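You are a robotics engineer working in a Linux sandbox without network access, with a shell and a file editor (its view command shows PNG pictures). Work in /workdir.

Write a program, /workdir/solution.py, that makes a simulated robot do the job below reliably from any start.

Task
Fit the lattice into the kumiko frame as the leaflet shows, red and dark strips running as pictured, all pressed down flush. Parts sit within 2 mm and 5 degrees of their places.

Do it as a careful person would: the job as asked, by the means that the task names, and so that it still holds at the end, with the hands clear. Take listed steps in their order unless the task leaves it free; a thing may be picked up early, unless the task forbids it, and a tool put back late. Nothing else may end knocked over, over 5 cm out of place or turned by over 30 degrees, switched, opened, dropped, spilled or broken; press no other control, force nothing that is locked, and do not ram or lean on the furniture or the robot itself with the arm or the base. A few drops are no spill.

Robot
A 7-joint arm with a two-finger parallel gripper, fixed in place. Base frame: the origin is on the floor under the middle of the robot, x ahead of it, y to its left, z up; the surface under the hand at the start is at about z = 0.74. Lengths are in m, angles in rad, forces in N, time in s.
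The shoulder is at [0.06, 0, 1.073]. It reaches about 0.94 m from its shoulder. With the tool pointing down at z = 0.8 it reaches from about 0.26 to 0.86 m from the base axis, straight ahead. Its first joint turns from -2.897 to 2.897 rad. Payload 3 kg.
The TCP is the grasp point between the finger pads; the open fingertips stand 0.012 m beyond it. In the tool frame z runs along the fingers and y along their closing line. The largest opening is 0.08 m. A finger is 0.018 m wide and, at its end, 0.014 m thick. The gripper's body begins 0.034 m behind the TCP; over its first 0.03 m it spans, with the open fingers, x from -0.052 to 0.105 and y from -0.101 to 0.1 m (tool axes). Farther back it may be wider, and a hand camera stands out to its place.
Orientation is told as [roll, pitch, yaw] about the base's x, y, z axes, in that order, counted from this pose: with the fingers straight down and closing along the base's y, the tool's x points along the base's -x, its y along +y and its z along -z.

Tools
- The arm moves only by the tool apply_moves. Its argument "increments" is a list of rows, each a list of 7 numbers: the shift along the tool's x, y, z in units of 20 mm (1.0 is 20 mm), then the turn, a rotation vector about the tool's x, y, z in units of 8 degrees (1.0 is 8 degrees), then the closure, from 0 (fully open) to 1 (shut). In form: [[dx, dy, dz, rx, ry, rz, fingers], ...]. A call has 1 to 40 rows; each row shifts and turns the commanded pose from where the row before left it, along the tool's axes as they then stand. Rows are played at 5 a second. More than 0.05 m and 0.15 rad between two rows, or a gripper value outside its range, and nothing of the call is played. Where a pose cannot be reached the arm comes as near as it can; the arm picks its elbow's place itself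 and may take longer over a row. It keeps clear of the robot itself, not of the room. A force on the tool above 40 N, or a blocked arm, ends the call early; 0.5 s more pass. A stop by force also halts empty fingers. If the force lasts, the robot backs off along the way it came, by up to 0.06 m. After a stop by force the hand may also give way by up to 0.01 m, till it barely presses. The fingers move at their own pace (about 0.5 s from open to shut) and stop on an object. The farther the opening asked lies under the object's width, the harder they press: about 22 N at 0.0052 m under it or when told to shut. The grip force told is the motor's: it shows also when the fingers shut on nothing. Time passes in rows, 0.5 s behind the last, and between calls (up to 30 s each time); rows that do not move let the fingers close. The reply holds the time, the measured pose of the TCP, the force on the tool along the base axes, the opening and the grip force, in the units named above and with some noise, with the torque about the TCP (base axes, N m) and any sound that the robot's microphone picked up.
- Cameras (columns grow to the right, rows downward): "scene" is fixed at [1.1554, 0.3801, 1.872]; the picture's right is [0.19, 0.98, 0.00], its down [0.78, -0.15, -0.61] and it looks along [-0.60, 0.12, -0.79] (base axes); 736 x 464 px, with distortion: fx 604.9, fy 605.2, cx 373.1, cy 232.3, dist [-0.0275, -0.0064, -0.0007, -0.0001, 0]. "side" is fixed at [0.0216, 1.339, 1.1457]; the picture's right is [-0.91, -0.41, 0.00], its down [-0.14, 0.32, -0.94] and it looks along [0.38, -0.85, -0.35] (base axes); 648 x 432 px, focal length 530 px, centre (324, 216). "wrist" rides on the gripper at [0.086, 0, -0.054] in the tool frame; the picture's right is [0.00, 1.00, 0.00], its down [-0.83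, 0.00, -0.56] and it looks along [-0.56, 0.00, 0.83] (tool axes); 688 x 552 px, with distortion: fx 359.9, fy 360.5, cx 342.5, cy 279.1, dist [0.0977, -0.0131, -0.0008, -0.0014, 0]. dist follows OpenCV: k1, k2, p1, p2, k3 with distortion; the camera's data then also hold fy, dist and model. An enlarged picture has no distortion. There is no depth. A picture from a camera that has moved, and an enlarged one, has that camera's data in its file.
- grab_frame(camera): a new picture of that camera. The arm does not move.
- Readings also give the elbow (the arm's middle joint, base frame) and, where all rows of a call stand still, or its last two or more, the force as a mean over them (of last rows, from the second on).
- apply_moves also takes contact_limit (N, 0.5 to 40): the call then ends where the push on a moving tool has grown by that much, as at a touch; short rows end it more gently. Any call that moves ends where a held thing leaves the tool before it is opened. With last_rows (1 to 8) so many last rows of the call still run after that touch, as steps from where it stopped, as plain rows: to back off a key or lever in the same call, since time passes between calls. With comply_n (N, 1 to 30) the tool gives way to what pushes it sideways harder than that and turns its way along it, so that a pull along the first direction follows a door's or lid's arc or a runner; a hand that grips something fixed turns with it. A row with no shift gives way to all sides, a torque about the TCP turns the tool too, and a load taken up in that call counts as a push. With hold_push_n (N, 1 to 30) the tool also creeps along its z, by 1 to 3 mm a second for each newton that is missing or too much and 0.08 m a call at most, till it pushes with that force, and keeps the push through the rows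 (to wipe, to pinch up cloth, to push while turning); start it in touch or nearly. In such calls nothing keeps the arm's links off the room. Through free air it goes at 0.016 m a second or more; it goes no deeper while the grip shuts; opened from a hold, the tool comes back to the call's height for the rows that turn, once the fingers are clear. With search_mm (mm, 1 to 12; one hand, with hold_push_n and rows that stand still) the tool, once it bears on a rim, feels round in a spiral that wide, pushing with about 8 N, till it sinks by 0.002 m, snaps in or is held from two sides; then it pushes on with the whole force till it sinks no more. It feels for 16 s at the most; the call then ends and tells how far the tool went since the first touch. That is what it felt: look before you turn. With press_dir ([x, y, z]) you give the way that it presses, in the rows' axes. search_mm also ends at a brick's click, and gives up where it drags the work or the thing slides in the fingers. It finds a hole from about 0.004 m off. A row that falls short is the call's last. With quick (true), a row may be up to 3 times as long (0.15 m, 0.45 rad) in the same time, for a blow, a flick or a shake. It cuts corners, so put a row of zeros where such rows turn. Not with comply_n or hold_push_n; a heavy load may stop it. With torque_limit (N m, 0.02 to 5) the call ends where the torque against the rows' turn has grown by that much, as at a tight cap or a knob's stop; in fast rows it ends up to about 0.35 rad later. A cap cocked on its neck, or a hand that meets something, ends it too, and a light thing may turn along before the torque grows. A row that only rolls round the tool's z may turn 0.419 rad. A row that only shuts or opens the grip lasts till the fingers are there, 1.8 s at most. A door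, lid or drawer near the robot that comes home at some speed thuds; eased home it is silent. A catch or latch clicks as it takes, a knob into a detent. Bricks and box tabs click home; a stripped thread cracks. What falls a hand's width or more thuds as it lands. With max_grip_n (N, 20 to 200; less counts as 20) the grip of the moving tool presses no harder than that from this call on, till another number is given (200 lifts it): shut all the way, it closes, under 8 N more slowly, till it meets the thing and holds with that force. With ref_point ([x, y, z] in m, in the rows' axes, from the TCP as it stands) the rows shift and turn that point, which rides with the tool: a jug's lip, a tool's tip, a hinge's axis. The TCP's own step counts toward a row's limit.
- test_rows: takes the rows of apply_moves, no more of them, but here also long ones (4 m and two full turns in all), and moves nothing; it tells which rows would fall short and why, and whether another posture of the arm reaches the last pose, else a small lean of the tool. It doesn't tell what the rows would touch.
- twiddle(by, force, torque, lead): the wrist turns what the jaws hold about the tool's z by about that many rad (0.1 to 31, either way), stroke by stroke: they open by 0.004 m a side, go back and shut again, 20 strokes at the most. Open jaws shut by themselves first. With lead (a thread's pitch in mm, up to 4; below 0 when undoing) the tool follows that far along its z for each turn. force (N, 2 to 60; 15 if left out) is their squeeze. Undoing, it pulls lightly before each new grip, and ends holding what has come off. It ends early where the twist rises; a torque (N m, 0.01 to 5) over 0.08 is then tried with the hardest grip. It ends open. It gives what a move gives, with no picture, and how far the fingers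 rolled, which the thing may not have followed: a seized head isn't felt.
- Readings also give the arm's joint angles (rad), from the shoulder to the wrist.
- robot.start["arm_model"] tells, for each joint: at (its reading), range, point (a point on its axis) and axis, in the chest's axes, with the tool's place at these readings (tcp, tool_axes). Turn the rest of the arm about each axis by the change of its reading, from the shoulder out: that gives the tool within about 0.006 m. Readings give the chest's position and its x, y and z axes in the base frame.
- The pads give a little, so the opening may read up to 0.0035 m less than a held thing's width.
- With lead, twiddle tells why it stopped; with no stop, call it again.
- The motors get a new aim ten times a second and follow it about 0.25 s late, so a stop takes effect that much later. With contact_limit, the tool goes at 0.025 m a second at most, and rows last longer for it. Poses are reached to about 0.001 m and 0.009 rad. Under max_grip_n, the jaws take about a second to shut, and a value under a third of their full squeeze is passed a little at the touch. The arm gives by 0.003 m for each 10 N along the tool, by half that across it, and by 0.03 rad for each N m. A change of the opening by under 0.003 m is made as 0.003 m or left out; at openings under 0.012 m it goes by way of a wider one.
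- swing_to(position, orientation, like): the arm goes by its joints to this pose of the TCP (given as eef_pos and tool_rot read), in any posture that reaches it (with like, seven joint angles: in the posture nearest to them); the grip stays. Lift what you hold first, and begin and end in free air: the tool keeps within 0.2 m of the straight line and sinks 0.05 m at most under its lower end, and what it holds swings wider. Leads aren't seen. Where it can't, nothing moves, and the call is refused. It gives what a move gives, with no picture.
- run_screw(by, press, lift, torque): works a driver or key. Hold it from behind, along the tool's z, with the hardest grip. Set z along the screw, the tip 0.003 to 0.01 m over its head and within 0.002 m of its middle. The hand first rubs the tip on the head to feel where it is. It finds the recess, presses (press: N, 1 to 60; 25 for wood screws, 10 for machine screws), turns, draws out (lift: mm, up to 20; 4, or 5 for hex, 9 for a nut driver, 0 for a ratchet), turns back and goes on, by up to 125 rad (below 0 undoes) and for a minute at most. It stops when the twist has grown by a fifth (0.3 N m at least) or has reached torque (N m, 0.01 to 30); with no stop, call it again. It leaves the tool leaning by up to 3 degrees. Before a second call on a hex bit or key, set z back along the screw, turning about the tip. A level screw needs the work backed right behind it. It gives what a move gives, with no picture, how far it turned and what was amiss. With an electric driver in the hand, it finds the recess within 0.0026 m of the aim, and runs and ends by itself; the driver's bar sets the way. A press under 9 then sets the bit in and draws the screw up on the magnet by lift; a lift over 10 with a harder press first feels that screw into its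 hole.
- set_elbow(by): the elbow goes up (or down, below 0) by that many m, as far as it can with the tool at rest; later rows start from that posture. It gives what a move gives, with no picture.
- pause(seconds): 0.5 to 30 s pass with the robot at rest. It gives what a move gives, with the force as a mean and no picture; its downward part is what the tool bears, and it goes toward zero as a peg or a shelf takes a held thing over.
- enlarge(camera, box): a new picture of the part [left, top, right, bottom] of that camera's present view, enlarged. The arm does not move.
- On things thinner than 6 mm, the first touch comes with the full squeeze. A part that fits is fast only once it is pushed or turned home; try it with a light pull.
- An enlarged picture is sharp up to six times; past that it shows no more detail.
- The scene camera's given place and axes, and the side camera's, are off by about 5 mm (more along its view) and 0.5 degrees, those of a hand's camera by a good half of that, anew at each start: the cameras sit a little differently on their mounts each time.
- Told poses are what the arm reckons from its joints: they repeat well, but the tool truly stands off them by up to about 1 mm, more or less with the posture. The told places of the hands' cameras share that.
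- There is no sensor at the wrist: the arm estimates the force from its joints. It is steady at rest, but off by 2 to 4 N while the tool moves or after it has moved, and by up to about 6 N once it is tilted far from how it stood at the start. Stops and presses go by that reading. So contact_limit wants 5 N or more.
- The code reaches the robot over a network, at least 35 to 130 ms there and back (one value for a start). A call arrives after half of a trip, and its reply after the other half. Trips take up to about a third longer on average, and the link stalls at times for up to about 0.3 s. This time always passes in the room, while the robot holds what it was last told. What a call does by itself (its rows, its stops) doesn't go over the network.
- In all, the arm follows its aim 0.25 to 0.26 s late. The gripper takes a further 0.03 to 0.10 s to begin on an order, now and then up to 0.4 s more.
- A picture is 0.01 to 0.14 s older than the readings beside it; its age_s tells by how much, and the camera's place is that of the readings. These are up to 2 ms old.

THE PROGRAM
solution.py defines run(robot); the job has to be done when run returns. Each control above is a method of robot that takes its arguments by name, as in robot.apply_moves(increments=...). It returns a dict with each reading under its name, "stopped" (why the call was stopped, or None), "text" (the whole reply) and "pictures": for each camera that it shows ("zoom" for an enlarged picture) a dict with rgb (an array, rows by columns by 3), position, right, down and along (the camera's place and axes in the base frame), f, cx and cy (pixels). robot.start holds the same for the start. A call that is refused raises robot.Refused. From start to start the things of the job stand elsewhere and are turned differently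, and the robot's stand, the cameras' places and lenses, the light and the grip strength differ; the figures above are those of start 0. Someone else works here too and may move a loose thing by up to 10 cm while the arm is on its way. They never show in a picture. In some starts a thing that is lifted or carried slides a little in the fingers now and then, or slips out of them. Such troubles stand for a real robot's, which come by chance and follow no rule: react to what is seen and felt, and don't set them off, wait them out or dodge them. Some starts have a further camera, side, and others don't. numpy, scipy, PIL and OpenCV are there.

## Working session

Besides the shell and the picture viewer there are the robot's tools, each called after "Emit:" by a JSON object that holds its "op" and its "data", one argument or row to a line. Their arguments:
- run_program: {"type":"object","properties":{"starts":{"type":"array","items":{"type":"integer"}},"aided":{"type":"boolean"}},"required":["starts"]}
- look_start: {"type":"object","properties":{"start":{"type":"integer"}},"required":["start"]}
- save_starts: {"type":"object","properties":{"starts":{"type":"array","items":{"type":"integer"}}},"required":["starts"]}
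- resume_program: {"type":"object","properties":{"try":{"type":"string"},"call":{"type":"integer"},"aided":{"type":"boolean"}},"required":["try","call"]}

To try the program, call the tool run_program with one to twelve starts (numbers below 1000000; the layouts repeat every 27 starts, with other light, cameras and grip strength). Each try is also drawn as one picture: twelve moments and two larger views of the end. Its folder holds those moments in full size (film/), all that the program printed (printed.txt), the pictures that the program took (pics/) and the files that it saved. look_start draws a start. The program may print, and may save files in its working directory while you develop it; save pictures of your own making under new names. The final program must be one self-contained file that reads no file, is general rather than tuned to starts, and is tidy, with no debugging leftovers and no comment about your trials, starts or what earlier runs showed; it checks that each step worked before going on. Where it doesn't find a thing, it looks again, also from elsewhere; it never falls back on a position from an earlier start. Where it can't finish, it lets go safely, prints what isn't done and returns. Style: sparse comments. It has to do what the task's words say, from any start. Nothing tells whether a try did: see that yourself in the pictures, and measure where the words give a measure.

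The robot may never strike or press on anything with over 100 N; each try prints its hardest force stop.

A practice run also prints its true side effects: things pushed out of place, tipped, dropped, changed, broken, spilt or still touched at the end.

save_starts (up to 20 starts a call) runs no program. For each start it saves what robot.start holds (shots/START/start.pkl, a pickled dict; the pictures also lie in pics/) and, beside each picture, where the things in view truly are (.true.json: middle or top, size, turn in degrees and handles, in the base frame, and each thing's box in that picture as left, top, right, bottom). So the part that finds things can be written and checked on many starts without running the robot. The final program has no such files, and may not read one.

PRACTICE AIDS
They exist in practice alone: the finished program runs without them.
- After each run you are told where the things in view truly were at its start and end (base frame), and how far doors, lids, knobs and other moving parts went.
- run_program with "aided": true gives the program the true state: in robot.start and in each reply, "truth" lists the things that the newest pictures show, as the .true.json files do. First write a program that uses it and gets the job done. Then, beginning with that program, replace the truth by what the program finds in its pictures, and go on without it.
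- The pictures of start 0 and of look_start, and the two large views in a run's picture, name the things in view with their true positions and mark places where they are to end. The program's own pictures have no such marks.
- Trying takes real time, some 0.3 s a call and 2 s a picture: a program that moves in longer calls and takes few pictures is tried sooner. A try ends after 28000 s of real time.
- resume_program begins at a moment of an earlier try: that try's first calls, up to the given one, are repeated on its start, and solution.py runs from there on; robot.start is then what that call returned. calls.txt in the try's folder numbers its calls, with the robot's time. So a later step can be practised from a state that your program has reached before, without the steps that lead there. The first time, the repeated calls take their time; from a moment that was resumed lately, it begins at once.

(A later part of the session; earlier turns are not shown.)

```bash
cd /workdir/dev; sed -n 1,270p m9_job.py
```

```text
def places():
    """The lattice in kit axes, in the order of the leaflet."""
    z, cell = -HEIGHT / 2, (OPENING_HALF + BAR_AT + LONG.thick / 2) / 2
    found = [Part(LONG, level((0, at, z), 0)) for at in (-BAR_AT, BAR_AT)]
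    found += [Part(SHORT, level((at, 0, z), 90 * DEG)) for at in (-BAR_AT, BAR_AT)]
    for kind, slant in ((RED, 45 * DEG), (DARK, -45 * DEG)):
        for u, v in ((0, 0), (1, 1), (-1, 1), (-1, -1), (1, -1)):
            found.append(Part(kind, level((u * cell, v * cell, z), slant * (1 if u == v else -1))))
    return found


HALF_TURN = level((0, 0, 0), np.pi)
ENGAGED = 11.5 * MM
FLOOR = Boxes([block((-1, -1, -1), (1, 1, 0))])


def winding(pose):
    return abs(heading(pose) - bearing(pose.p) - WIND_MIDDLE)


class Handler:
    """Finds loose parts and gets them into the fingers."""

    def __init__(self, room):
        self.room, self.arm = room, room.arm
        self.held = self.width = self.staged = None
        self.setbacks, self.keep_free = [], []

    def inspect(self, part):
        """Looks at a part from close by and notes what lies around it; returns the part as it is now, or None."""
        room = self.room
        for _ in range(3):
            centre, views = part.pose.p, room.circle(part)
            found = room.search(views, centre, (0.13, 0.13), on_frame(part, room.kit))
            same = [p for p in found if p.kind.colour == part.kind.colour and Boxes([part.box]).distances(p.pose.p[None]) < 0.04]
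            same = sorted(same, key=lambda p: np.linalg.norm(p.pose.p - centre))[:1]
            found = [p for p in found if p in same or all(sum(view.shows(view.project(p.spine(2))) for view in views) > 1)]
            room.loose = found + [p for p in room.loose if p is not part and not any(p.overlaps(new) for new in found)]
            if not same:
                print('  inspect: no', part.kind.name, np.round(room.kit.into(centre) * 1e3), 'q %.2f' % part.quality, len(LOG))  #D
                return None
            part = same[0]
            print('  inspect', part.kind.name, np.round(room.kit.into(part.pose.p) * 1e3), 'tilt %.0f q %.2f' % (part.tilt / DEG, part.quality), len(LOG))  #D
            if np.linalg.norm(part.pose.p - centre) < 0.015 and part.quality > 0.55:
                break
        return part

    def approach(self, part, pose):
        """Comes near to pose and makes sure that the part is still there."""
        self.room.travel(pose, rest=1)
        view = self.arm.picture()
        sight = sight_of(view, OUTLINES[part.kind], view.smooth, part.pose, self.room.kit)
        _, counts = fit_body([sight], part.pose, [0.001, 0.001, 0.0005, 0.03, 0.01, 0.01], np.array([1.5, 1, 0.8]) * MM)
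        if counts[0, 1] > 8 and share(counts) < 0.4:
            raise Trouble(f"the {part.kind.name} has moved")

    def take(self, part, grip):
        arm = self.arm
        arm.opening = grip.gap
        self.approach(part, backed(grip.pose, 0.025))
        arm.settle(backed(grip.pose, 0.018), LOOSE)
        for force in (8, 13):
            if stands(part):
                arm.go(grip.pose, stride=0.005, contact_limit=force)
            else:
                arm.go(grip.pose.shifted(-Z * 4 * MM), stride=0.002, contact_limit=force)
            short = arm.tcp.into(grip.pose.p)
            if short[2] < (2 if stands(part) else 0.7) * MM:
                break
            print('  take short', np.round(short * 1e3, 1), force)  #D
        if short[2] > 3 * MM or abs(short[1]) > 3 * MM:
            raise Trouble("the fingers met something")
        self.room.loose.remove(part)
        self.close_on(Part(part.kind, grip.held.shifted(short * (1, 0, 1))), grip.across)
        self.lift(0.025)
        self.setbacks = [p for p in self.setbacks if np.linalg.norm(part.pose.p - p) > 0.02]

    def close_on(self, held, across):
        arm = self.arm
        arm.grip(0)
        arm.grip(0)
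        self.held, self.width = held, arm.gap
        if abs(arm.gap + 0.7 * MM - 2 * held.half[across]) > (3.5 if across == ENDS else 1.5) * MM:
            print('  gap', arm.gap)  #D
            self.release()
            raise Trouble(f"the {held.kind.name} is not in the fingers")

    def lift(self, height):
        done = self.arm.go(self.arm.aim.shifted(Z * height), stride=0.008)
        self.check_hold()
        if not done:
            raise Trouble(f"stopped while lifting: {self.arm.stopped}")

    def check_hold(self):
        if self.arm.gap < min(self.width - 3 * MM, 2 * MM) or self.arm.gap < self.width - 0.01:
            kind, self.held = self.held.kind, None
            raise Trouble(f"the {kind.name} slipped out")

    def release(self):
        arm = self.arm
        arm.grip(arm.gap + 6 * MM)
        self.held = None
        arm.go(backed(arm.aim, 0.025), stride=0.008)

    def touch_down(self, goal, force):
        """Lowers the hand till it touches; a stop well above goal may be noise and is tried again, harder."""
        for limit in (force, force + 5):
            self.arm.go(goal.shifted(-Z * 5 * MM), stride=0.002, contact_limit=limit)
            if self.arm.tcp.p[2] < goal.p[2] + 1.3 * MM:
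                break

    def free_spot(self):
        """A place on the mat where the held part can be put and then be gripped squarely, and the hand's pose for it."""
        room, held = self.room, self.held
        now = self.arm.tcp @ held.pose
        obstacles, fingers = room.obstacles(), Boxes(finger_blocks(min(self.arm.gap + 8 * MM, FULL_GAP)))
        barred = Boxes([block((*LABEL[0], MAT_Z), (*LABEL[1], 0), room.kit)] + self.keep_free)
        upright, rise, roll = stands(Part(held.kind, now)), half_rise(Part(held.kind, now)), lying(now)
        grid = itertools.product(np.arange(-0.36, 0.37, 0.03), np.arange(-0.12, 0.13, 0.03), np.arange(12) * 30 * DEG)
        spots = sorted((room.kit @ level((u, v, MAT_Z + rise), yaw) for u, v, yaw in grid), key=lambda s: distance(s @ roll, now))
        hold = roll @ held.pose.inverse()
        hold = hold.shifted(Z * max(-rise - fingers.gaps(hold, FLOOR).min(), 0))
        for margin in (0.03, 0.015, 0.006):
            zone = Boxes([(Pose(Z * 0.005), (held.half[0] + margin / 2, 0.012 + margin, 0.003))])
            for spot in spots:
                goal = spot @ hold
                corners = room.kit.into(spot.out(BOX_GRID[::6] * (held.half + 0.012)))
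                if (floor_level(corners) != MAT_Z).any() or spare_reach(goal) < 8 * MM:
                    continue
                if min(zone.gaps(spot, obstacles).min(), zone.gaps(spot, barred).min() + margin) < 0:
                    continue
                if not clear(goal.shifted(Z * 2 * MM), fingers, obstacles, (1 * MM, 1 * MM, margin)):
                    continue
                grips = square_pinches(Part(held.kind, spot), obstacles) if upright else flat_pinches(Part(held.kind, spot @ roll), obstacles)
                if any(spare_reach(grip.pose) > 0.015 and clear(grip.pose, SHUT, obstacles, (-1, 0.01, 0.025)) for grip in grips):
                    return Part(held.kind, spot @ roll), goal
        raise Trouble("no free spot on the mat")

    def set_down(self):
        """Puts the held part on a free spot."""
        arm, room, held = self.arm, self.room, self.held
        part, goal = self.free_spot()
        room.travel(goal.shifted(Z * 0.02), held.box)
        arm.settle(goal.shifted(Z * 0.012), LOOSE)
        self.check_hold()
        self.touch_down(goal, 7)
        self.release()
        room.loose.append(part)
        self.staged = part
        return part

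    def topple(self, part):
        """Pushes over a part that stands upside down on a free spot."""
        arm = self.arm
        over = hand(part.pose.p + Z * (TIP + 3.5 * MM), part.pose.yaw)
        over = min((over, over @ HALF_TURN), key=winding)
        arm.opening = 0.03
        self.room.travel(over, stride=0.01)
        arm.go(over.shifted(over.R[:, 1] * 0.022), stride=0.003, contact_limit=10)
        arm.go(arm.aim.shifted(Z * 0.025))
        part.pose = part.pose.shifted(over.R[:, 1] * 0.012) @ Pose(R=turn(X * 90 * DEG))
        return part

    def free_ledge(self, part, grip, loose):
        """A pose, clear of the loose parts, in which a flat part balances on the mat's brink with its lower edge outward."""
        room = self.room
        up, ledges = np.sign(part.pose.R[2, 1]) * Z, []
        for out, along, *_ in frame_sides():
            reach = along[:2] @ MAT_HALF - 0.03
            for at in np.linspace(-reach, reach, int(reach / 0.008)):
                p = out * (abs(out[:2]) @ MAT_HALF) + at * along + (0, MAT_SHIFT, MAT_Z + part.half[1])
                ledges.append(room.kit @ Pose(p, np.stack([np.cross(up, -out), up, -out], 1)))
        boxes = room.fixtures() + [other.box for other in loose if other is not part]
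        obstacles, above_mat, fingers = Boxes(boxes), Boxes(boxes[2:]), Boxes(finger_blocks(HEIGHT + 16 * MM))
        for margin in (0.04, 0.02, 0.008):
            body = Boxes([(Pose(), part.half + (0.006, 0.005, margin))])
            for ledge in sorted(ledges, key=lambda ledge: distance(ledge, part.pose)):
                goal = ledge @ grip.held.inverse()
                if min(spare_reach(goal), spare_reach(goal.shifted(-ledge.R[:, 2] * margin))) < margin:
                    continue
                if body.gaps(ledge, above_mat).min() > 0 and clear(goal.shifted(Z * 5 * MM), fingers, obstacles, (3 * MM, 5 * MM, margin)):
                    return ledge
        return None

    def set_upright(self, part, grips):
        """Stands a flat part up, or else makes room for that at the mat's brink."""
        for grip in grips:
            ledge = self.free_ledge(part, grip, self.room.loose)
            if ledge:
                self.take(part, grip)
                self.stand_up(ledge)
                return self.set_down()
        for ledge in filter(None, (self.free_ledge(part, grip, []) for grip in grips)):
            self.keep_free.append((ledge, part.half + 0.04))
            if self.make_room(Part(part.kind, ledge)):
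                return part
        raise Trouble("no free place at the mat's brink")

    def stand_up(self, ledge):
        """Edges the held flat part over the mat's brink till it tips between the fingers, and takes it again, upright."""
        arm, held = self.arm, self.held
        held.pose.p[2] = TIP - held.half[1]
        out = -ledge.R[:, 2]
        goal = ledge.shifted(-out * 3 * MM) @ held.pose.inverse()
        self.room.travel(goal.shifted(Z * 0.02), held.box)
        for _ in range(14):
            arm.settle(goal.shifted(Z * 3 * MM), 2 * TIGHT)
            self.check_hold()
            self.touch_down(goal, 7)
            arm.grip(HEIGHT + 3.5 * MM)
            arm.grip(HEIGHT - 3.5 * MM)
            goal = goal.shifted(out * ((arm.tcp.p - goal.p) @ out + 0.7 * MM))
            if arm.gap < HEIGHT - 1.8 * MM:
                break
        print('  stand_up', _, 'at %.1f' % ((arm.tcp.out(held.pose.p) - ledge.p) @ out * 1e3), 'gap %.1f' % (arm.gap * 1e3), len(LOG))  #D
        arm.opening = HEIGHT + 3.5 * MM
        goal = goal.shifted(out * 2.5 * MM + Z * 0.5 * MM)
        arm.go(arm.aim, goal, rest=1)
        upright = level((*goal.out(held.pose.p)[:2], self.room.kit.p[2] + TABLE_Z + HEIGHT / 2), ledge.yaw)
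        self.close_on(Part(held.kind, arm.tcp.inverse() @ upright), FACES)
        self.lift(0.03)

    def restage(self, part, daring, skip=0):
        """Moves a part to a free spot by whatever grip it offers; None if it offers none."""
        grips = list(itertools.islice(any_pinches(part, self.room.obstacles(but=part), daring), skip + 1))
        if not grips:
            return None
        print('  stage', part.kind.name, np.round(grips[-1].pose.dbg, 3), grips[-1].roomy)  #D
        self.take(part, grips[-1])
        return self.set_down()

    def shove(self, part):
        """Pushes or drags a part to where it can be gripped; None if there is no way to."""
        arm, shove = self.arm, next(shoves(self.room, part), None)
        if shove is None:
            return None
        print('  shove', part.kind.name, np.round(shove.shift @ self.room.kit.R * 1e3), shove.on_top)  #D
        arm.opening = 0
        self.approach(part, shove.start.shifted(Z * 0.025))
        if shove.on_top:
            arm.go(shove.start.shifted(-Z * 8 * MM), stride=0.002, contact_limit=8)
            print('   on top', np.round((arm.tcp.p - shove.start.p) * 1e3, 1))  #D
            pressed = shove.start.shifted(Z * (arm.tcp.p[2] - shove.start.p[2] - 2 * MM))
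            arm.go(pressed, pressed.shifted(shove.shift), stride=0.003, rest=2)
            print('   dragged', np.round((arm.tcp.p - shove.start.p - shove.shift) * 1e3, 1), arm.reply['force'])  #D
        elif arm.go(shove.start, stride=0.005, contact_limit=8):
            arm.go(shove.start.shifted(shove.shift), stride=0.004, contact_limit=10)
            arm.go(arm.aim.shifted(-unit(shove.shift) * 4 * MM))
        arm.go(arm.aim.shifted(Z * 0.025), stride=0.005)
        part.pose = shove.end
        return part

    def make_room(self, part):
        """Takes away a neighbour that may be in the fingers' way; None if there is none."""
        room = self.room
        near = {other: Boxes([other.box]).distances(part.spine()).min() for other in room.loose if other is not part}
        for other in sorted(near, key=near.get):
            if near[other] < 0.05 and any(any_pinches(other, room.obstacles(but=other), 1)):
                other = self.inspect(other)
                if other:
                    self.restage(other, 1)
                return part
        return None

    def shift(self, part, setbacks):
        """Brings a part to a better place; after setbacks, other ways are tried first."""
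        ways = [lambda: self.restage(part, 1, setbacks), lambda: self.shove(part), lambda: self.make_room(part),
                lambda: self.restage(part, 2, setbacks), lambda: self.restage(part, 3, setbacks)]
        first = setbacks // 2 % len(ways)
        for way in ways[first:] + ways[:first]:
```

```bash
cd /workdir/dev; sed -n 271,520p m9_job.py
```

```text
            moved = way()
            if moved:
                return moved
        raise Trouble(f"no way to grip a {part.kind.name}")

    def setbacks_at(self, part):
        return sum(np.linalg.norm(part.pose.p - p) < 0.015 for p in self.setbacks)

    def choose(self, kind):
        """The part to deal with next: whatever lies on the frame, else the surest and easiest of this kind."""
        room = self.room
        strays = [p for p in room.loose if on_frame(p, room.kit) and self.setbacks_at(p) < 4]
        own = sorted((p for p in room.loose if p.may_be(kind)), key=lambda p: (p.kind is not kind, -p.quality))
        needed = kind.count - sum(p.kind is kind for p in room.fitted)
        if not strays + own:
            raise Trouble(f"no {kind.name} is in sight")
        return strays[0] if strays else min(own, key=lambda p: (
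            self.setbacks_at(p), p not in own[:needed], not square_pinches(p, room.obstacles(but=p)), p.tilt // (5 * DEG)))

    def fetch(self, kind):
        """Gets a part of this kind into the fingers, upright and gripped squarely."""
        room, part = self.room, None
        for _ in range(14):
            if part not in room.loose or not part.may_be(kind):
                part = self.choose(kind)
            setbacks, staged = self.setbacks_at(part), part is self.staged
            self.setbacks.append(part.pose.p)
            part = self.inspect(part)
            if part is None or not (part.may_be(kind) or on_frame(part, room.kit)):
                continue
            obstacles = room.obstacles(but=part)
            grips = sorted(square_pinches(part, obstacles) + flat_pinches(part, obstacles), key=lambda grip: winding(grip.pose))
            if grips and setbacks < 2 and part.kind is kind:
                if stands(part):
                    return self.take(part, grips[0])
                part = self.set_upright(part, grips)
            elif staged and part.inverted:
                part = self.topple(part)
            else:
                part = self.shift(part, setbacks)
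        raise Trouble(f"the {kind.name} does not come to stand")


class Job:
    def __init__(self, robot):
        self.arm = Arm(robot)
        self.room = Room(self.arm)
        self.handler = Handler(self.room)
        self.todo = places()
        self.rounds, self.lowered = 0, False

    def survey(self):
        room = self.room
        views = [] if self.rounds else room.locate()
        self.arm.opening = FULL_GAP
        views += room.sweep((-1) ** self.rounds)
        if self.rounds:
            views += self.look_at_frame()
        self.rounds += 1
        room.leaflet = find_leaflet(views, room.leaflet)
        room.loose = room.search(views, room.kit.p, (0.56, 0.32), self.rounds > 1)
        print('survey', [sum(p.kind is k for p in room.loose) for k in KINDS], 'leaflet', np.round(room.kit.into(room.leaflet.p) * 1e3), len(LOG))  #D

    def look_at_frame(self):
        kit = self.room.kit
        return [view for u, v in ((-0.05, -0.04), (0, 0.03), (0.05, -0.04)) for view in self.room.view(kit.out([u, v, 0.2]), kit.p, 0.2)]

    def over(self, place, height, along=0.0):
        """The hand pose with the fingertips this high over a place."""
        pose = hand(self.room.kit.out(place.pose.out(X * along) * (1, 1, 0) + Z * (TIP + height)), (self.room.kit @ place.pose).yaw)
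        return min((pose, pose @ HALF_TURN), key=lambda option: abs(heading(option) - heading(self.arm.aim)) + (spare_reach(option) < 0) * 9)

    def frame_past_held(self, views, kit):
        held = self.handler.held
        for view in views:
            view.hide([(self.arm.tcp @ held.pose, held.half + (0.006, 0.001, 0.003))], 1.5 * MM)
        return fit_frame(views, kit, self.bars())

    def rest_on_rim(self, seat, force):
        """Rests the held part just beside its seat, which levels it, and measures it and the frame there."""
        arm, room, held = self.arm, self.room, self.handler.held
        aside = 4.5 * MM if held.kind.point else 8 * MM
        goal = room.kit @ seat @ Pose([0, aside, HEIGHT]) @ held.pose.inverse()
        room.travel(goal.shifted(Z * 0.012), held.box)
        arm.settle(goal.shifted(Z * 0.008), LOOSE)
        touched = not arm.go(goal.shifted(-Z * 0.01), stride=0.002, contact_limit=force)
        arm.play([arm.aim] * 2)
        self.handler.check_hold()
        if not touched:
            raise Trouble("the part did not touch the frame")
        views = [arm.picture(), arm.picture(arm.tcp.out(held.pose.p + X * held.half[0])[None], 0.018)]
        kit, quality = self.frame_past_held(views, room.kit)
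        local = kit.inverse() @ arm.tcp @ held.pose
        body = kit @ level((*local.p[:2], HEIGHT / 2), local.yaw)
        seen = fit_held(views, Part(held.kind, arm.tcp.inverse() @ body))
        print('  rest %d q %.2f %.2f' % (len(LOG) - 2, quality, seen.quality), np.round((seen.pose.p - held.pose.p) * 1e3, 1), np.round(turn_of(held.pose.R.T @ seen.pose.R) / DEG, 1), arm.gap)  #D
        if quality < 0.5 or seen.quality < 0.25:
            return None
        self.handler.held = seen
        return kit

    def insert(self, place):
        """Lowers the held part into its place as far as the fingers let it, lets go and presses it home."""
        arm, handler = self.arm, self.handler
        seat = min((place.pose, place.pose @ HALF_TURN), key=lambda s: winding(self.room.kit @ s @ handler.held.pose.inverse()))
        for attempt, aside in enumerate((0, 0.3 * MM, -0.3 * MM)):
            kit = self.rest_on_rim(seat, 15 if attempt else 9)
            arm.go(arm.aim.shifted(Z * 4 * MM), stride=0.002)
            if kit is None:
                continue
            held = handler.held
            goal = kit @ seat @ Pose(Y * aside) @ held.pose.inverse()
            arm.settle(goal.shifted(Z * (HEIGHT + 2 * MM)))
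            self.lowered = True
            handler.check_hold()
            for force in (10, 20):
                arm.go(goal.shifted(-Z * force * 0.4 * MM), stride=0.0015, contact_limit=force)
                proud = arm.tcp.p[2] - goal.p[2]
                if place.kind is DARK or not 4 * MM < proud < ENGAGED:
                    break
            handler.check_hold()
            print('  insert', place.kind.name, np.round(goal.into(arm.tcp.p) * 1e3, 2), 'force', force, CALLS, len(LOG) - 1)  #D
            there = goal.shifted(Z * proud)
            if proud > ENGAGED and self.pull_out(kit):
                continue
            handler.release()
            if self.press(place):
                return
            arm.opening = 0.016
            self.room.travel(there.shifted(Z * 0.025), rest=3)
            arm.go(there.shifted(-Z * MM), stride=0.003, contact_limit=8)
            handler.close_on(held, FACES)
            if not self.pull_out(kit):
                handler.release()
                break
        raise Trouble(f"the {place.kind.name} does not go in")

    def pull_out(self, kit):
        """Draws the held part out of its place; if the frame comes along, puts it back and returns False."""
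        arm, start = self.arm, self.arm.aim
        self.handler.lift(7 * MM)
        arm.play([arm.aim])
        found, quality = self.frame_past_held([arm.picture()], kit)
        print('  pull_out', np.round(kit.into(found.p) * 1e3, 1), quality)  #D
        if quality < 0.5 or found.p[2] > kit.p[2] + 1.5 * MM:
            arm.go(start.shifted(-Z * 3 * MM), stride=0.002, contact_limit=8)
            return False
        self.handler.lift(HEIGHT)
        return True

    def press(self, place):
        """Presses a part down with the shut fingers; True if it then sits flush."""
        arm, heights = self.arm, []
        arm.opening = 0
        for along in (0,) if place.kind.point else (0, -0.056, 0.056):
            pose = self.over(place, 0, along)
            self.room.travel(pose.shifted(Z * 0.02), rest=2)
            for force in (15, 25, 32):
                arm.go(pose.shifted(-Z * (force * 0.3 + 3) * MM), stride=0.002, contact_limit=force)
                proud = arm.tcp.p[2] - pose.p[2]
                print('   press', force, round(proud * 1e3, 2), arm.reply.get('sounds'))  #D
                if proud < 0.8 * MM:
                    break
            heights.append(proud)
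            arm.go(pose.shifted(Z * 0.02))
        return max(np.abs(heights[-2:])) < 2 * MM

    def bars(self):
        return [self.room.kit.into(part.pose.p) for part in self.room.fitted if not part.kind.point]

    def is_filled(self, place):
        for height in (0.06, 0.1):
            self.room.travel(self.over(place, height), rest=1)
            view = self.arm.picture()
            kit, quality = fit_frame([view], self.room.kit, self.bars())
            if shows_fitted(view, Part(place.kind, (kit if quality > 0.5 else self.room.kit) @ place.pose)):
                return True
        return False

    def put_away(self):
        """Empties the hand and draws it back."""
        arm, handler = self.arm, self.handler
        if handler.held and arm.gap > 2 * MM:
            handler.width = arm.gap
            handler.lift(0.02)
            handler.set_down()
        handler.held = None
        arm.go(backed(arm.aim, 0.02))

    def fill(self, place):
        troubled = self.lowered = False
        for _ in range(14):
            try:
                if troubled:
                    self.put_away()
                    if self.lowered and self.is_filled(place) and self.press(place):
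                        return
                    self.lowered = False
                    self.survey()
                self.handler.fetch(place.kind)
                self.insert(place)
                if self.is_filled(place):
                    return
                raise Trouble(f"the {place.kind.name} is not seen in its place")
            except (Trouble, self.arm.robot.Refused) as trouble:
                print(f"Trying again: {trouble}.")
                print('   at', CALLS, len(LOG))  #D
                troubled = True
        raise Trouble(f"a {place.kind.name} could not be fitted")

    def build(self):
        self.survey()
        while self.todo:
            self.fill(self.todo[0])
            place = self.todo.pop(0)
            self.room.fitted.append(Part(place.kind, self.room.kit @ place.pose))
        if not all(self.press(place) for place in places() if place.kind is SHORT):
            raise Trouble("the bars are not flush")
        self.room.travel(self.over(places()[4], 0.15))

    def give_up(self):
        """Puts down what the hand holds, on the spot if need be, and lifts the hand clear."""
        arm = self.arm
        try:
            self.put_away()
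        except (Trouble, arm.robot.Refused):
            if arm.gap > 2 * MM:
                arm.go(arm.aim.shifted(Z * (ROUGH_TOP + TABLE_Z - arm.aim.p[2])), stride=0.004, contact_limit=7)
                self.handler.release()
        arm.go(arm.aim.shifted(Z * 0.04))


def run(robot):
    job = Job(robot)
    try:
        job.build()
        print("The lattice is fitted and pressed flush.")
    except (Trouble, robot.Refused) as trouble:
        job.give_up()
        print(f"Not done: {trouble}. Still to fit: {', '.join(place.kind.name for place in job.todo) or 'nothing'}.")
```

```bash
cd /workdir/dev; cat m4_fit.py
```

```text
class Edges:
    """Points along straight edges, given as (start, end, normal of one face, normal of the other)."""

    def __init__(self, segments, spacing, fewest=1):
        rows = []
        for start, end, first, second in segments:
            start, end = np.array(start, float), np.array(end, float)
            count = max(int(np.ceil(np.linalg.norm(end - start) / spacing)), fewest)
            step = (end - start) / count
            rows += [(start + (i + 0.5) * step, step, first, second) for i in range(count)]
        table = np.array(rows, float)
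        self.step, self.faces = table[:, 1], table[:, 2:]
        self.at = table[:, 0] - ROUNDING * self.faces.sum(1) * (1 - self.faces.prod(1).sum(1, keepdims=True))


def picked(edges, keep):
    edges = copy.copy(edges)
    edges.at, edges.step, edges.faces = edges.at[keep], edges.step[keep], edges.faces[keep]
    return edges


Sight = namedtuple("Sight", "view edges image")
Trace = namedtuple("Trace", "at normal found noise scale tried")


def trace(sight, camera, reach):
    """Searches across the edges: in a colour image for any step, in a grey one for a fall at the outline."""
    view, edges, image = sight
    facing = np.einsum("nkj,nj->nk", edges.faces, unit(camera.p - edges.at)) > 0
    pixels = view.project(edges.at, camera)
    keep = (facing.any(1) if image.ndim == 3 else facing.sum(1) == 1) & view.shows(pixels)
    keep &= camera.into(edges.at)[:, 2] > 0.02
    at, pixels = edges.at[keep], pixels[keep]
    along = view.project(at + edges.step[keep], camera) - pixels
    normal = unit(along[:, ::-1] * (1, -1) + 1e-9)
    outward = view.project(at + edges.faces[keep].sum(1) * MM, camera) - pixels
    normal *= np.where((normal * outward).sum(1) < 0, -1, 1)[:, None]
    scale = camera.into(at)[:, 2] / view.f[0]
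    span = np.maximum(reach / scale, 2)
    count = int(2 * span.max(initial=2)) + 3
    offsets = np.arange(-count, count + 1) / 2
    line = pixels[:, None] + offsets[:, None] * normal[:, None]
    profile = np.mean([sample(image, line + t * along[:, None]) for t in (-0.4, -0.2, 0, 0.2, 0.4)], 0)
    fall = profile[:, :-4] - profile[:, 4:]
    strength = fall
    if image.ndim == 3:
        strength = np.linalg.norm(fall, axis=-1) / np.sqrt(100 * profile.mean((1, 2))[:, None] + 500)
    offsets = offsets[2:-2]
    middle = strength[:, 1:-1]
    peaks = (middle >= strength[:, :-2]) & (middle > strength[:, 2:]) & view.shows(line[:, 3:-3])
    near = np.maximum(1 - 0.5 * (offsets[1:-1] / span[:, None]) ** 2, 0) * (abs(offsets[1:-1]) <= span[:, None])
    merit = np.where(peaks, middle * near, 0)
    row, best = np.arange(len(at)), merit.argmax(1) + 1
    before, top, after = (strength[row, best + k] for k in (-1, 0, 1))
    offset = offsets[best] + 0.25 * (before - after) / np.minimum(before - 2 * top + after, -1e-9)
    good = merit.max(1, initial=0) > 0.05
    noise = np.hypot(0.25 + 0.05 / np.maximum(top, 0.05), 0.04 * MM / scale)
    found = pixels + offset[:, None] * normal
    tried = good | np.isfinite(strength[:, len(offsets) // 2])
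    return Trace(at[good], normal[good], found[good], noise[good], scale[good], tried.sum())


def fit(sights, cameras, spread, reaches, start=None):
    """Least squares on traced edges.

    cameras(x) gives each sight's camera in the axes of its edges, spread the expected size of each x.
    Returns x and, for each sight, the number of edge points that agree and that were looked for.
    """
    spread = np.array(spread, float)
    x = np.zeros(len(spread)) if start is None else np.array(start, float)
    for reach in reaches:
        traces = [trace(sight, camera, reach) for sight, camera in zip(sights, cameras(x))]
        noise = np.concatenate([t.noise for t in traces])
        tolerance = np.maximum(1.5 * noise, reach / 4 / np.concatenate([t.scale for t in traces]))

        def misses(x):
            return np.concatenate([((sight.view.project(t.at, camera) - t.found) * t.normal).sum(1)
                                   for sight, camera, t in zip(sights, cameras(x), traces)])

        miss = misses(x)
        slopes = np.stack([misses(x + step) - miss for step in np.eye(len(x)) * 1e-5], 1) / 1e-5
        change = np.zeros(len(x))
        for _ in range(6):
            weight = 1 / (1 + ((miss + slopes @ change) / tolerance) ** 2) ** 2 / np.hypot(noise, tolerance) ** 2
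            normal = slopes.T @ (weight[:, None] * slopes) + np.diag(spread ** -2)
            change = -np.linalg.solve(normal, slopes.T @ (weight * miss) + x / spread ** 2)
        x = x + change
    agree = abs(miss + slopes @ change) < 2 * tolerance
    ends = np.cumsum([len(t.at) for t in traces])[:-1]
    return x, np.array([(a.sum(), t.tried) for a, t in zip(np.split(agree, ends), traces)])


def share(counts):
    agreeing, tried = np.reshape(counts, (-1, 2)).sum(0)
    return agreeing / max(tried, 8)


def fit_body(sights, pose, spread, reaches):
    """Refines the pose of the body whose edges the sights hold."""
    x, counts = fit(sights, lambda x: [pose.nudged(x).inverse() @ s.view.pose for s in sights], spread, reaches)
    return pose.nudged(x), counts


def support(views, edges, pose, shifts):
    """For each shift of a body, how clearly its edges show in the views."""
    total, count = 0, 1
    for view in views:
        at = pose.out(edges.at) + shifts[:, None]
        pixels = view.project(at)
        along = view.project(at[0] + edges.step @ pose.R.T) - pixels[0]
        step = unit(along[:, ::-1] * (1, -1) + 1e-9) * np.maximum(0.2 * MM / view.pixel_size(at[0]), 1)[:, None]
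        a, b = (np.sqrt(sample(view.smooth, pixels + side * step)) for side in (1, -1))
        seen = view.shows(pixels)
        total, count = total + (np.tanh(np.linalg.norm(a - b, axis=-1)) * seen).sum(1), count + seen.sum(1)
    return total / count


def frame_sides():
    """For each side of the frame: outward and along directions, outer half size, and the slots' far end."""
    for sign in (-1, 1):
        yield sign * X, Y, FRAME_HALF[0], LONG.length / 2 + PLAY
        yield sign * Y, X, FRAME_HALF[1], SHORT.length / 2 + PLAY


def frame_outline():
    """Where the oak meets the mat or the paper."""
    segments = []
    for out, along, outer, _ in frame_sides():
        for at, face, foot in ((outer, out, MAT_Z), (OPENING_HALF, -out, -HEIGHT)):
            for z, cap in ((0, Z), (foot, -Z)):
                segments.append((at * out - 0.065 * along + z * Z, at * out + 0.065 * along + z * Z, face, cap))
    return Edges(segments, 6 * MM)


def frame_rim(bars=()):
    """The edges of the frame's top, with those of the bars whose middles are given."""
    segments = []
    slot = LONG.thick / 2 + PLAY
    for middle in bars:
        aside = unit(middle * (1, 1, 0))
        along = np.cross(aside, Z)
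        for side, (low, high) in itertools.product((-1, 1), ((-0.078, -0.034), (-0.022, 0.022), (0.034, 0.078))):
            edge = (BAR_AT + side * LONG.thick / 2) * aside
            segments.append((edge + low * along, edge + high * along, side * aside, Z))
    for out, along, outer, end in frame_sides():
        segments.append((outer * out - 0.07 * along, outer * out + 0.07 * along, out, Z))
        for low, high in ((-0.08, -0.032), (-0.024, 0.024), (0.032, 0.08)):
            segments.append((OPENING_HALF * out + low * along, OPENING_HALF * out + high * along, -out, Z))
        for at in (-BAR_AT, BAR_AT):
            if any(at * along @ middle > 1e-4 for middle in bars):
                continue
            segments.append((end * out + (at - 2.5 * MM) * along, end * out + (at + 2.5 * MM) * along, -out, Z))
            for side in (-1, 1):
                wall = (at + side * slot) * along
                segments.append(((OPENING_HALF + 0.7 * MM) * out + wall, (end - 0.7 * MM) * out + wall, -side * along, Z))
    return Edges(segments, 6 * MM, 5)


FRAME_OUTLINE, FRAME_RIM = frame_outline(), frame_rim()


def warmth(view):
    rg, gb, _ = np.moveaxis(hues(view.smooth), -1, 0)
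    return (rg + gb).astype(np.float32)


def calibrate(views, kit, height_spread):
    """Finds the level frame and the camera's true mount together, from views around the frame."""
    def cameras(x):
        back = kit.nudged(x[:6]).inverse()
        return [back @ view.told.nudged(x[6:]) for view in views]

    spread = [0.02, 0.02, height_spread, 1e-6, 1e-6, 0.05] + [0.004] * 3 + [0.006] * 3
    rough = [Sight(view, FRAME_OUTLINE, warmth(view)) for view in views]
    x, _ = fit(rough, cameras, spread, np.array([20, 14, 8, 4, 2]) * MM)
    fine = [Sight(view, FRAME_RIM, view.smooth) for view in views]
    x, counts = fit(fine, cameras, spread, np.array([1.5, 1.2, 1, 0.8]) * MM, x)
    return kit.nudged(x[:6]), x[6:], share(counts)
```

```bash
cd /workdir/dev; cat m5_parts.py
```

```text
def part_edges(kind, spacing, notches):
    """The edges of a part; without notches, their places are left out at the top and the bottom."""
    a, b, c, p = kind.length / 2, kind.thick / 2, HEIGHT / 2, kind.point
    half = [(a - p, -b), (a, 0), (a - p, b)] if p else [(a, -b), (a, b)]
    ring = np.array([(sign * x, sign * y, 0) for sign in (1, -1) for x, y in half])
    normals = unit(np.cross(np.roll(ring, -1, 0) - ring, Z))
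    cuts = [n + s * (b + PLAY) for n in kind.notches for s in (-1, 1)]
    segments = []
    for start, end, normal, before in zip(ring, np.roll(ring, -1, 0), normals, np.roll(normals, 1, 0)):
        segments.append((start - 0.85 * c * Z, start + 0.85 * c * Z, normal, before))
        for side in (-1, 1):
            stops = [start, end]
            if abs(normal[1]) > 0.9 and (side == kind.notch_side or not notches):
                stops = [np.array([x, start[1], 0]) for x in (p - a, *cuts, a - p)]
            segments += [(s + side * c * Z, e + side * c * Z, normal, side * Z) for s, e in zip(stops[::2], stops[1::2])]
    if notches:
        top = kind.notch_side * Z
        for x, wall in zip(cuts, itertools.cycle((X, -X))):
            segments.append((x * X - 0.8 * b * Y + c * top, x * X + 0.8 * b * Y + c * top, top, wall))
            segments += [(x * X + s * b * Y + 0.1 * c * top, x * X + s * b * Y + 0.9 * c * top, s * Y, s * Y) for s in (-1, 1)]
    return Edges(segments, spacing)


OUTLINES = {kind: part_edges(kind, 3.5 * MM, False) for kind in KINDS}
DETAILS = {kind: part_edges(kind, 2 * MM, True) for kind in KINDS}
TIPS = {kind: picked(edges, abs(edges.at[:, 0]) > kind.length / 2 - kind.point - 0.3 * MM)
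        for kind in KINDS for edges in [part_edges(kind, 1.5 * MM, False)]}


class Part:
    def __init__(self, kind, pose, quality=1.0):
        self.kind, self.pose, self.quality = kind, pose, quality

    @property
    def half(self):
        return np.array([self.kind.length, self.kind.thick, HEIGHT]) / 2

    @property
    def box(self):
        return self.pose, self.half

    @property
    def tilt(self):
        return np.arccos(np.clip(self.pose.R[2, 2], -1, 1))

    @property
    def inverted(self):
        return self.tilt > 135 * DEG

    def may_be(self, kind):
        """A part that seems to stand upside down may well be its sibling kind, upright."""
        return self.kind is kind or self.inverted and self.kind.point == kind.point

    def spine(self, count=9):
        return self.pose.out(np.linspace(-1, 1, count)[:, None] * self.half[0] * X)

    def overlaps(self, other):
        return any(np.mean(Boxes([a.box]).distances(b.spine()) < 9 * MM) > 0.5 for a, b in ((self, other), (other, self)))


def stands(part):
    """True where the part's thickness lies about level, so that it can be taken by its faces."""
    return abs(part.pose.R[2, 1]) < 0.55


def half_rise(part):
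    return HEIGHT / 2 if stands(part) else part.half[1]


def lying(pose):
    """The roll, in quarter turns, with which a part would come to rest."""
    return Pose(R=turn(X * round(np.arctan2(pose.R[2, 1], pose.R[2, 2]) / (90 * DEG)) * 90 * DEG))


def levelled(part, kit):
    """The part's pose if it lay level on the highest surface under it."""
    floor = kit.p[2] + floor_level(kit.into(part.spine()[1:-1])).max()
    return level((*part.pose.p[:2], floor + half_rise(part)), part.pose.yaw) @ lying(part.pose)


def on_frame(part, kit):
    return np.all(abs(kit.into(part.spine())[:, :2]) < FRAME_HALF - 5 * MM, 1).any()


def floor_level(points):
    """Height of the bare furniture under points, both in kit axes."""
    u, v = abs(points[..., 0]), points[..., 1]
    on_mat = (u < MAT_HALF[0]) & (abs(v - MAT_SHIFT) < MAT_HALF[1])
    on_frame = (u < FRAME_HALF[0]) & (abs(v) < FRAME_HALF[1])
    inside = np.maximum(u, abs(v)) < OPENING_HALF
    return np.select([inside, on_frame, on_mat], [-HEIGHT, 0, MAT_Z], TABLE_Z)


def ramp(values, low, high):
    return np.clip((values - low) / (high - low), 0, 1)


def against_ground(view, own, region, palest=np.inf):
    """Hues less those of the bare surface that fills the region."""
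    small, inside = own[::4, ::4], region[::4, ::4]
    if inside.sum() < 20:
        return np.zeros_like(own)
    ground = typical = np.median(small[inside], 0)
    width = 0.003 * view.f[0] / (view.pose.p[2] - ROUGH_TOP - MAT_Z)
    for tolerance in (2, 1.3, 1):
        bare = inside & (np.linalg.norm((small - ground) / (0.07, 0.1, 0.3), axis=-1) < tolerance)
        bare &= (small - ground) @ PALENESS < palest
        sums = cv2.GaussianBlur(np.dstack([small, 1 + 0 * bare]).astype(np.float32) * bare[..., None], (0, 0), width)
        ground = (sums[..., :3] + 0.002 * typical) / (sums[..., 3:] + 0.002)
    return own - cv2.resize(ground, tuple(view.size))


def mark_foreground(view, mat, table, paper, wood):
    """Stores how much each pixel looks like a bar and like a strip; on wood a bar can't be told."""
    own = hues(view.smooth).astype(np.float32)
    clear = (view.hidden == 0) & ~wood
    rg, gb, light = np.moveaxis(against_ground(view, own, mat & clear & ~paper), -1, 0)
    on_mat = ramp(rg + 0.15 * np.maximum(light, 0), 0.08, 0.26)
    off_table = against_ground(view, own, table & clear, 0.05)
    rg, gb, light = np.moveaxis(off_table, -1, 0)
    on_table = ramp(np.hypot(rg + 0.2 * light, gb + 0.25 * light) + 0.3 * np.maximum(light, 0), 0.07, 0.15)
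    on_table = np.maximum(on_table, ramp(off_table @ PALENESS, 0.035, 0.08))
    rg, gb, light = np.moveaxis(against_ground(view, own, paper & clear), -1, 0)
    on_paper = ramp(rg + gb + 0.15 * np.minimum(light, 0), 0.06, 0.22)
    either = np.minimum(on_mat, on_table).astype(np.float32)
    width = int(2.2 * MM * view.f[0] / (view.pose.p[2] - ROUGH_TOP - MAT_Z)) * 2 + 1
    either = cv2.morphologyEx(either, cv2.MORPH_OPEN, cv2.getStructuringElement(cv2.MORPH_ELLIPSE, (width, width)))
    standing_out = np.select([paper, mat, table], [on_paper, on_mat, on_table], either)
    stained = ramp(own[..., 0] - 0.6 * own[..., 1], 0.04, 0.16)
    view.bars = np.where(wood, np.nan, standing_out).astype(np.float32)
    view.strips = np.where(wood, stained, standing_out).astype(np.float32)
    view.telling = (~wood | (stained > 0.5)).astype(np.float32)


def solid_spots(views, kit, centre, half):
    """Places, in kit axes, that stand out in every view that shows them."""
    cell = 2 * MM
    flat = plane_grid(Pose(centre * (1, 1, 0)), *(np.arange(-h, h, cell) for h in half))
    floor = floor_level(flat)
    best = np.zeros(floor.shape)
    for rise in (3 * MM, 7 * MM, 12 * MM, 18 * MM):
        points = kit.out(flat + (floor + rise)[..., None] * Z)
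        total, seen = 0, 0
        for view in views:
            pixels = view.project(points)
            weight = view.shows(pixels) * sample(view.telling, pixels) * (view.pixel_size(points) < 1.6 * MM)
            total, seen = total + weight * sample(view.strips, pixels), seen + weight
        best = np.maximum(best, (seen > 1.5) * total / np.maximum(seen, 1))
    return flat[best > 0.72][:, :2]


def straight_runs(spots):
    """Splits a cloud of spots into straight stretches: (middle, yaw, length)."""
    while len(spots) > 30:
        best = []
        for yaw in np.arange(0, 180, 2) * DEG:
            along, across = (spots @ turn(Z * yaw)[:2, :2]).T
            lanes = np.round(across / (4 * MM)).astype(int)
            counts = np.bincount(lanes - lanes.min())
            for lane in np.argsort(counts)[-3:] + lanes.min():
                members = np.flatnonzero(lanes == lane)
                members = members[np.argsort(along[members])]
                run = max(np.split(members, np.flatnonzero(np.diff(along[members]) > 0.012) + 1), key=len)
                if len(run) > len(best):
                    best = run
        if len(best) < 25:
            return
        for _ in range(3):
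            middle = spots[best].mean(0)
            way = np.linalg.svd(spots[best] - middle, full_matrices=False)[2][0]
            along, across = (spots - middle) @ way, (spots - middle) @ (-way[1], way[0])
            low, high = along[best].min(), along[best].max()
            best = np.flatnonzero((abs(across) < 9 * MM) & (along > low - 3 * MM) & (along < high + 3 * MM))
        yield middle + way * (low + high) / 2, np.arctan2(way[1], way[0]), high - low
        spots = np.delete(spots, best, 0)


def sight_of(view, edges, image, pose, kit):
    """A sight of a part's edges, without those that lie hidden behind the mat's edge."""
    at, eye = kit.into(pose.out(edges.at)), kit.into(view.pose.p)
    crossing = at + (eye - at) * (MAT_Z - at[:, 2:]) / (eye[2] - at[:, 2:])
    return Sight(view, picked(edges, (at[:, 2] > MAT_Z - 3 * MM) | (floor_level(crossing) == TABLE_Z)), image)


def fit_part(views, kit, kind, pose):
    near = [view for view in views if view.pixel_size(pose.p) < 1.6 * MM
            and view.shows(view.project(Part(kind, pose).spine())).any()]
    if len(near) < 2:
        return Part(kind, pose, 0.0)
    sights = [sight_of(view, edges[kind], view.strips if kind.point else view.bars, pose, kit)
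              for edges in (OUTLINES, TIPS) for view in near]
    pose, counts = fit_body(sights, pose, [0.008, 0.005, 0.005, 0.3, 0.1, 0.1], np.array([7, 5, 3.5, 2.5, 1.5, 1.2]) * MM)
    outline, tips = np.split(counts, 2)
    return Part(kind, pose, 0.7 * share(outline) + 0.3 * share(tips))


def sharpen(part, views, kit):
    """Refines a part's pose by all its edges."""
    sights = [sight_of(view, DETAILS[part.kind], view.smooth, part.pose, kit)
              for view in views if view.pixel_size(part.pose.p) < 1.3 * MM]
    if len(sights) < 2:
        return part
    pose, counts = fit_body(sights, part.pose, [0.002, 0.002, 0.002, 0.15, 0.03, 0.03], np.array([2, 1.5, 1, 0.7]) * MM)
    return Part(part.kind, pose, (part.quality + share(counts)) / 2)


def face_colours(part, views, along, height):
    """Colours on the side of the part that each view faces, with how squarely it is seen."""
    for view in views:
        eye = unit(part.pose.into(view.pose.p))
        points = part.pose.out([(x, np.sign(eye[1]) * part.half[1], height) for x in along])
        pixels = view.project(points)
        if view.shows(pixels).all():
            yield sample(view.smooth, pixels), abs(eye[1]) / view.pixel_size(points[0]) * MM


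def colour_of(part, views):
    """Red, dark or pale, by the part's uppermost face."""
    up = part.pose.R[2] * (0, 1, 1)
    face = np.sign(up) * part.half * (abs(up) == abs(up).max())
    points = part.pose.out(np.array([-0.7, -0.55, 0.55, 0.7])[:, None] * part.half * X + face)
    seen = np.concatenate([(hues(sample(view.smooth, pixels)) - (0, 0, view.white))[view.shows(pixels)]
                           for view in views for pixels in [view.project(points)]])
    rg, gb, light = np.median(seen, 0) if len(seen) else (0, 0, 0)
    return "red" if rg > 0.46 else "dark" if 2 * (rg - 0.6 * gb) - light > 0.45 else "pale"


def notch_side(part, views):
    """Above zero where the notches show at the part's +z, below zero where at its -z."""
    evidence = 0
    for side, notch in itertools.product((-1, 1), part.kind.notches):
        for colours, weight in face_colours(part, views, notch + np.array([-7, 0, 7]) * MM, side * 4.5 * MM):
            evidence += side * weight * np.linalg.norm(np.log(colours + 8).T @ (0.5, -1, 0.5))
    return evidence


def resting(part, kit, fitted):
    """Heights and slopes at which a part could lie here: level, or on the two points that would bear it."""
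    spine, along = part.spine(60), np.linspace(-1, 1, 60) * part.half[0]
    floor = floor_level(spine)
    for other in fitted:
        floor[np.all(abs(other.pose.into(kit.out(spine))[:, :2]) < other.half[:2], 1)] = 0
    slopes = (floor[30:, None] - floor[:30]) / (along[30:, None] - along[:30])
    heights = floor[:30] - slopes * along[:30]
    best = heights.argmax()
    options = [(floor[10:-10].max(), 0), (floor_level(spine[10:-10]).mean(), 0), (heights.flat[best], slopes.flat[best])]
    return np.unique(np.round(options, 3), axis=0)


def guesses(kit, fitted, kind, middle, yaw, length):
    """Poses in which a part of this kind could make a stretch."""
    spare = abs(kind.length - length) / 2
    for shift in (0,) if spare < 6 * MM else (-spare, spare):
        line = level((*middle, 0), yaw) @ Pose(X * shift)
        for base, slope in resting(Part(kind, line), kit, fitted):
            for roll, rise in ((0, HEIGHT / 2), (90 * DEG, kind.thick / 2)):
                yield kit @ line @ Pose(Z * (base + rise), turn(Y * -np.arctan(slope)) @ turn(X * roll))


def plausibility(part, length):
    """A part is likely to lie on a face rather than between two, and to be as long as its stretch."""
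    propped = abs(part.pose.R[2, 1] * part.pose.R[2, 2])
    return part.quality - 0.3 * propped - 10 * min(abs(part.kind.length + 4 * MM - length), 0.014)


def identified(part, views):
    """Tells red from dark, and turns the part over if its notches clearly say so."""
    if part.kind.point:
        part.kind = {"red": RED, "dark": DARK}.get(colour_of(part, views), part.kind)
    lean = 0.6 * part.pose.R[2, 2]
    if notch_side(part, views) * part.kind.notch_side + lean < 0:
        part.pose = part.pose @ Pose(R=turn(X * np.pi))
    return part


def settled(part, kit):
    """A part that seems all but level is level."""
    flat = levelled(part, kit)
    sag = flat.p[2] - part.spine(2)[:, 2]
    if abs(sag.mean()) < 3.5 * MM and np.ptp(sag) < 4.5 * MM and np.linalg.norm(turn_of(flat.R.T @ part.pose.R)) < 12 * DEG:
        part.pose = flat.shifted(-Z * sag.mean() / 2)
    return part


def distinct(found):
    parts = []
    for part in sorted(found, key=lambda p: -p.quality):
        if not any(part.overlaps(other) for other in parts):
            parts.append(part)
    return parts


def find_parts(views, kit, fitted, centre, half):
    """The parts that lie within half of centre (kit axes), from views with their foreground marked."""
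    found = []
    for stretch in straight_runs(solid_spots(views, kit, centre, half)):
        length = stretch[2]
        if length < 0.035:
            continue
        for kinds in ((RED,),) * int(length < 0.12) + ((LONG, SHORT),):
            options = [max((fit_part(views, kit, kind, pose) for pose in guesses(kit, fitted, kind, *stretch)),
                           key=lambda part: plausibility(part, length)) for kind in kinds]
            options = [identified(sharpen(identified(part, views), views, kit), views) for part in options
                       if part.quality > 0.35 and (colour_of(part, views) == "pale") == (part.kind.colour == "pale")]
            if options:
                notches = np.array([notch_side(part, views) * part.kind.notch_side for part in options])
                merits = [plausibility(part, length) - 0.1 * part.inverted for part in options]
                found.append(settled(options[np.argmax(merits + 0.4 * notches / (abs(notches).max() + 0.3))], kit))
                break
    return distinct(found)


def strange_lines(view, kit, known):
    """Long edges near the frame that none of the known boxes explains: (middle, way), as seen against the frame's top."""
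    explained = view.hidden > 0
    for (pose, half), side in itertools.product(known, (-1, 1)):
        outer, inner = (view.covered([(pose @ Pose(side * half * Z), (half + m) * (1, 1, 0))]) for m in (1.2 * MM, -1.2 * MM))
        explained |= outer & ~inner
    cell, reach = 0.7 * MM, 0.21
    steps = np.arange(-reach, reach, cell)
    pixels = view.project(plane_grid(kit, steps, steps))
    edges = cv2.Canny(sample(view.smooth, pixels).clip(0, 255).astype(np.uint8), 16, 32)
    edges[~view.shows(pixels) | (sample(explained.astype(np.uint8), pixels) > 0)] = 0
    for _ in range(8):
        lines = cv2.HoughLines(edges, 1, 0.25 * DEG, 60)
        if lines is None:
            return
        offset, angle = lines[0, 0, :2]
        rows, columns = np.nonzero(edges)
        on = abs(columns * np.cos(angle) + rows * np.sin(angle) - offset) < 1.5
        edges[rows[on], columns[on]] = 0
        points, way = np.c_[steps[columns[on]], steps[rows[on]], 0 * rows[on]], turn(Z * angle) @ Y
        along = (points - points.mean(0)) @ way
        middles = np.arange(-0.15, 0.15, 0.02)
        covered = (abs(along - middles[:, None]) < LONG.length / 2).sum(1)
        for middle in middles[covered > max(0.9 * covered.max(), 70)]:
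            yield points.mean(0) + middle * way, way


def bars_along(eye, kit, fitted, middle, way):
    """Poses of a resting bar with an upper edge on this line of sight."""
    ends = np.array([-1, 1]) * LONG.length / 2
    for side, (roll, wide, high) in itertools.product((-1, 1), ((0, LONG.thick, HEIGHT), (90 * DEG, HEIGHT, LONG.thick))):
        line = level(middle, np.arctan2(way[1], way[0])) @ Pose(Y * side * wide / 2)
        for base, slope in resting(Part(LONG, line), kit, fitted):
            tops = (base + slope * ends + high)[:, None]
            a, b = eye + (middle + ends[:, None] * way - eye) * (1 - tops / eye[2])
            edge = level((a + b) / 2, np.arctan2(*(b - a)[1::-1])) @ Pose(R=turn(Y * -np.arctan(slope)))
            yield kit @ edge @ Pose([0, side * wide / 2, -high / 2], turn(X * roll))


def uppermost(edges, pose):
    return picked(edges, (edges.faces @ pose.R[2]).max(1) > 0.7)


def find_stray_bars(views, kit, fitted, known, spot):
    """Bars on the frame, from which they hardly differ in colour, found by their edges."""
    views = [view for view in views if view.pixel_size(spot) < 0.9 * MM and view.shows(view.project(spot))]
    poses = [pose for view in views for line in strange_lines(view, kit, known)
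             for pose in bars_along(kit.into(view.pose.p), kit, fitted, *line)]
    poses.sort(key=lambda pose: -support(views, uppermost(OUTLINES[LONG], pose), pose, np.zeros((1, 3)))[0])
    found, tried, obstacles = [], [], Boxes(known)
    for guess in (Part(LONG, pose) for pose in poses):
        if len(tried) == 12 or not on_frame(guess, kit) or sum(map(guess.overlaps, tried)) > 2:
            continue
        tried.append(guess)
        pose = sharpen(guess, views, kit).pose
        shifts = np.arange(-0.04, 0.04, 0.5 * MM)[:, None] * pose.R[:, 0]
        for kind in (LONG, SHORT):
            tips = uppermost(TIPS[kind], pose)
            score = np.sqrt(np.prod([support(views, picked(tips, side * tips.at[:, 0] > 0), pose, shifts) for side in (-1, 1)], 0))
            part = sharpen(identified(Part(kind, pose.shifted(shifts[score.argmax()]), score.max()), views), views, kit)
            gap = Boxes([part.box]).gaps(Pose(), obstacles).min()
            if DEBUG: print(kind.name, np.round(kit.into(part.pose.p) * 1e3), 'yaw %.0f tilt %.0f tips %.2f share %.2f gap %.1f' % ((part.pose.yaw - kit.yaw) / DEG, part.tilt / DEG, score.max(), 2 * part.quality - score.max(), gap * 1e3))  #D
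            if part.quality > 0.66 and gap > -2.5 * MM:
                found.append(part)
    return distinct(found)
DEBUG = False  #D
```

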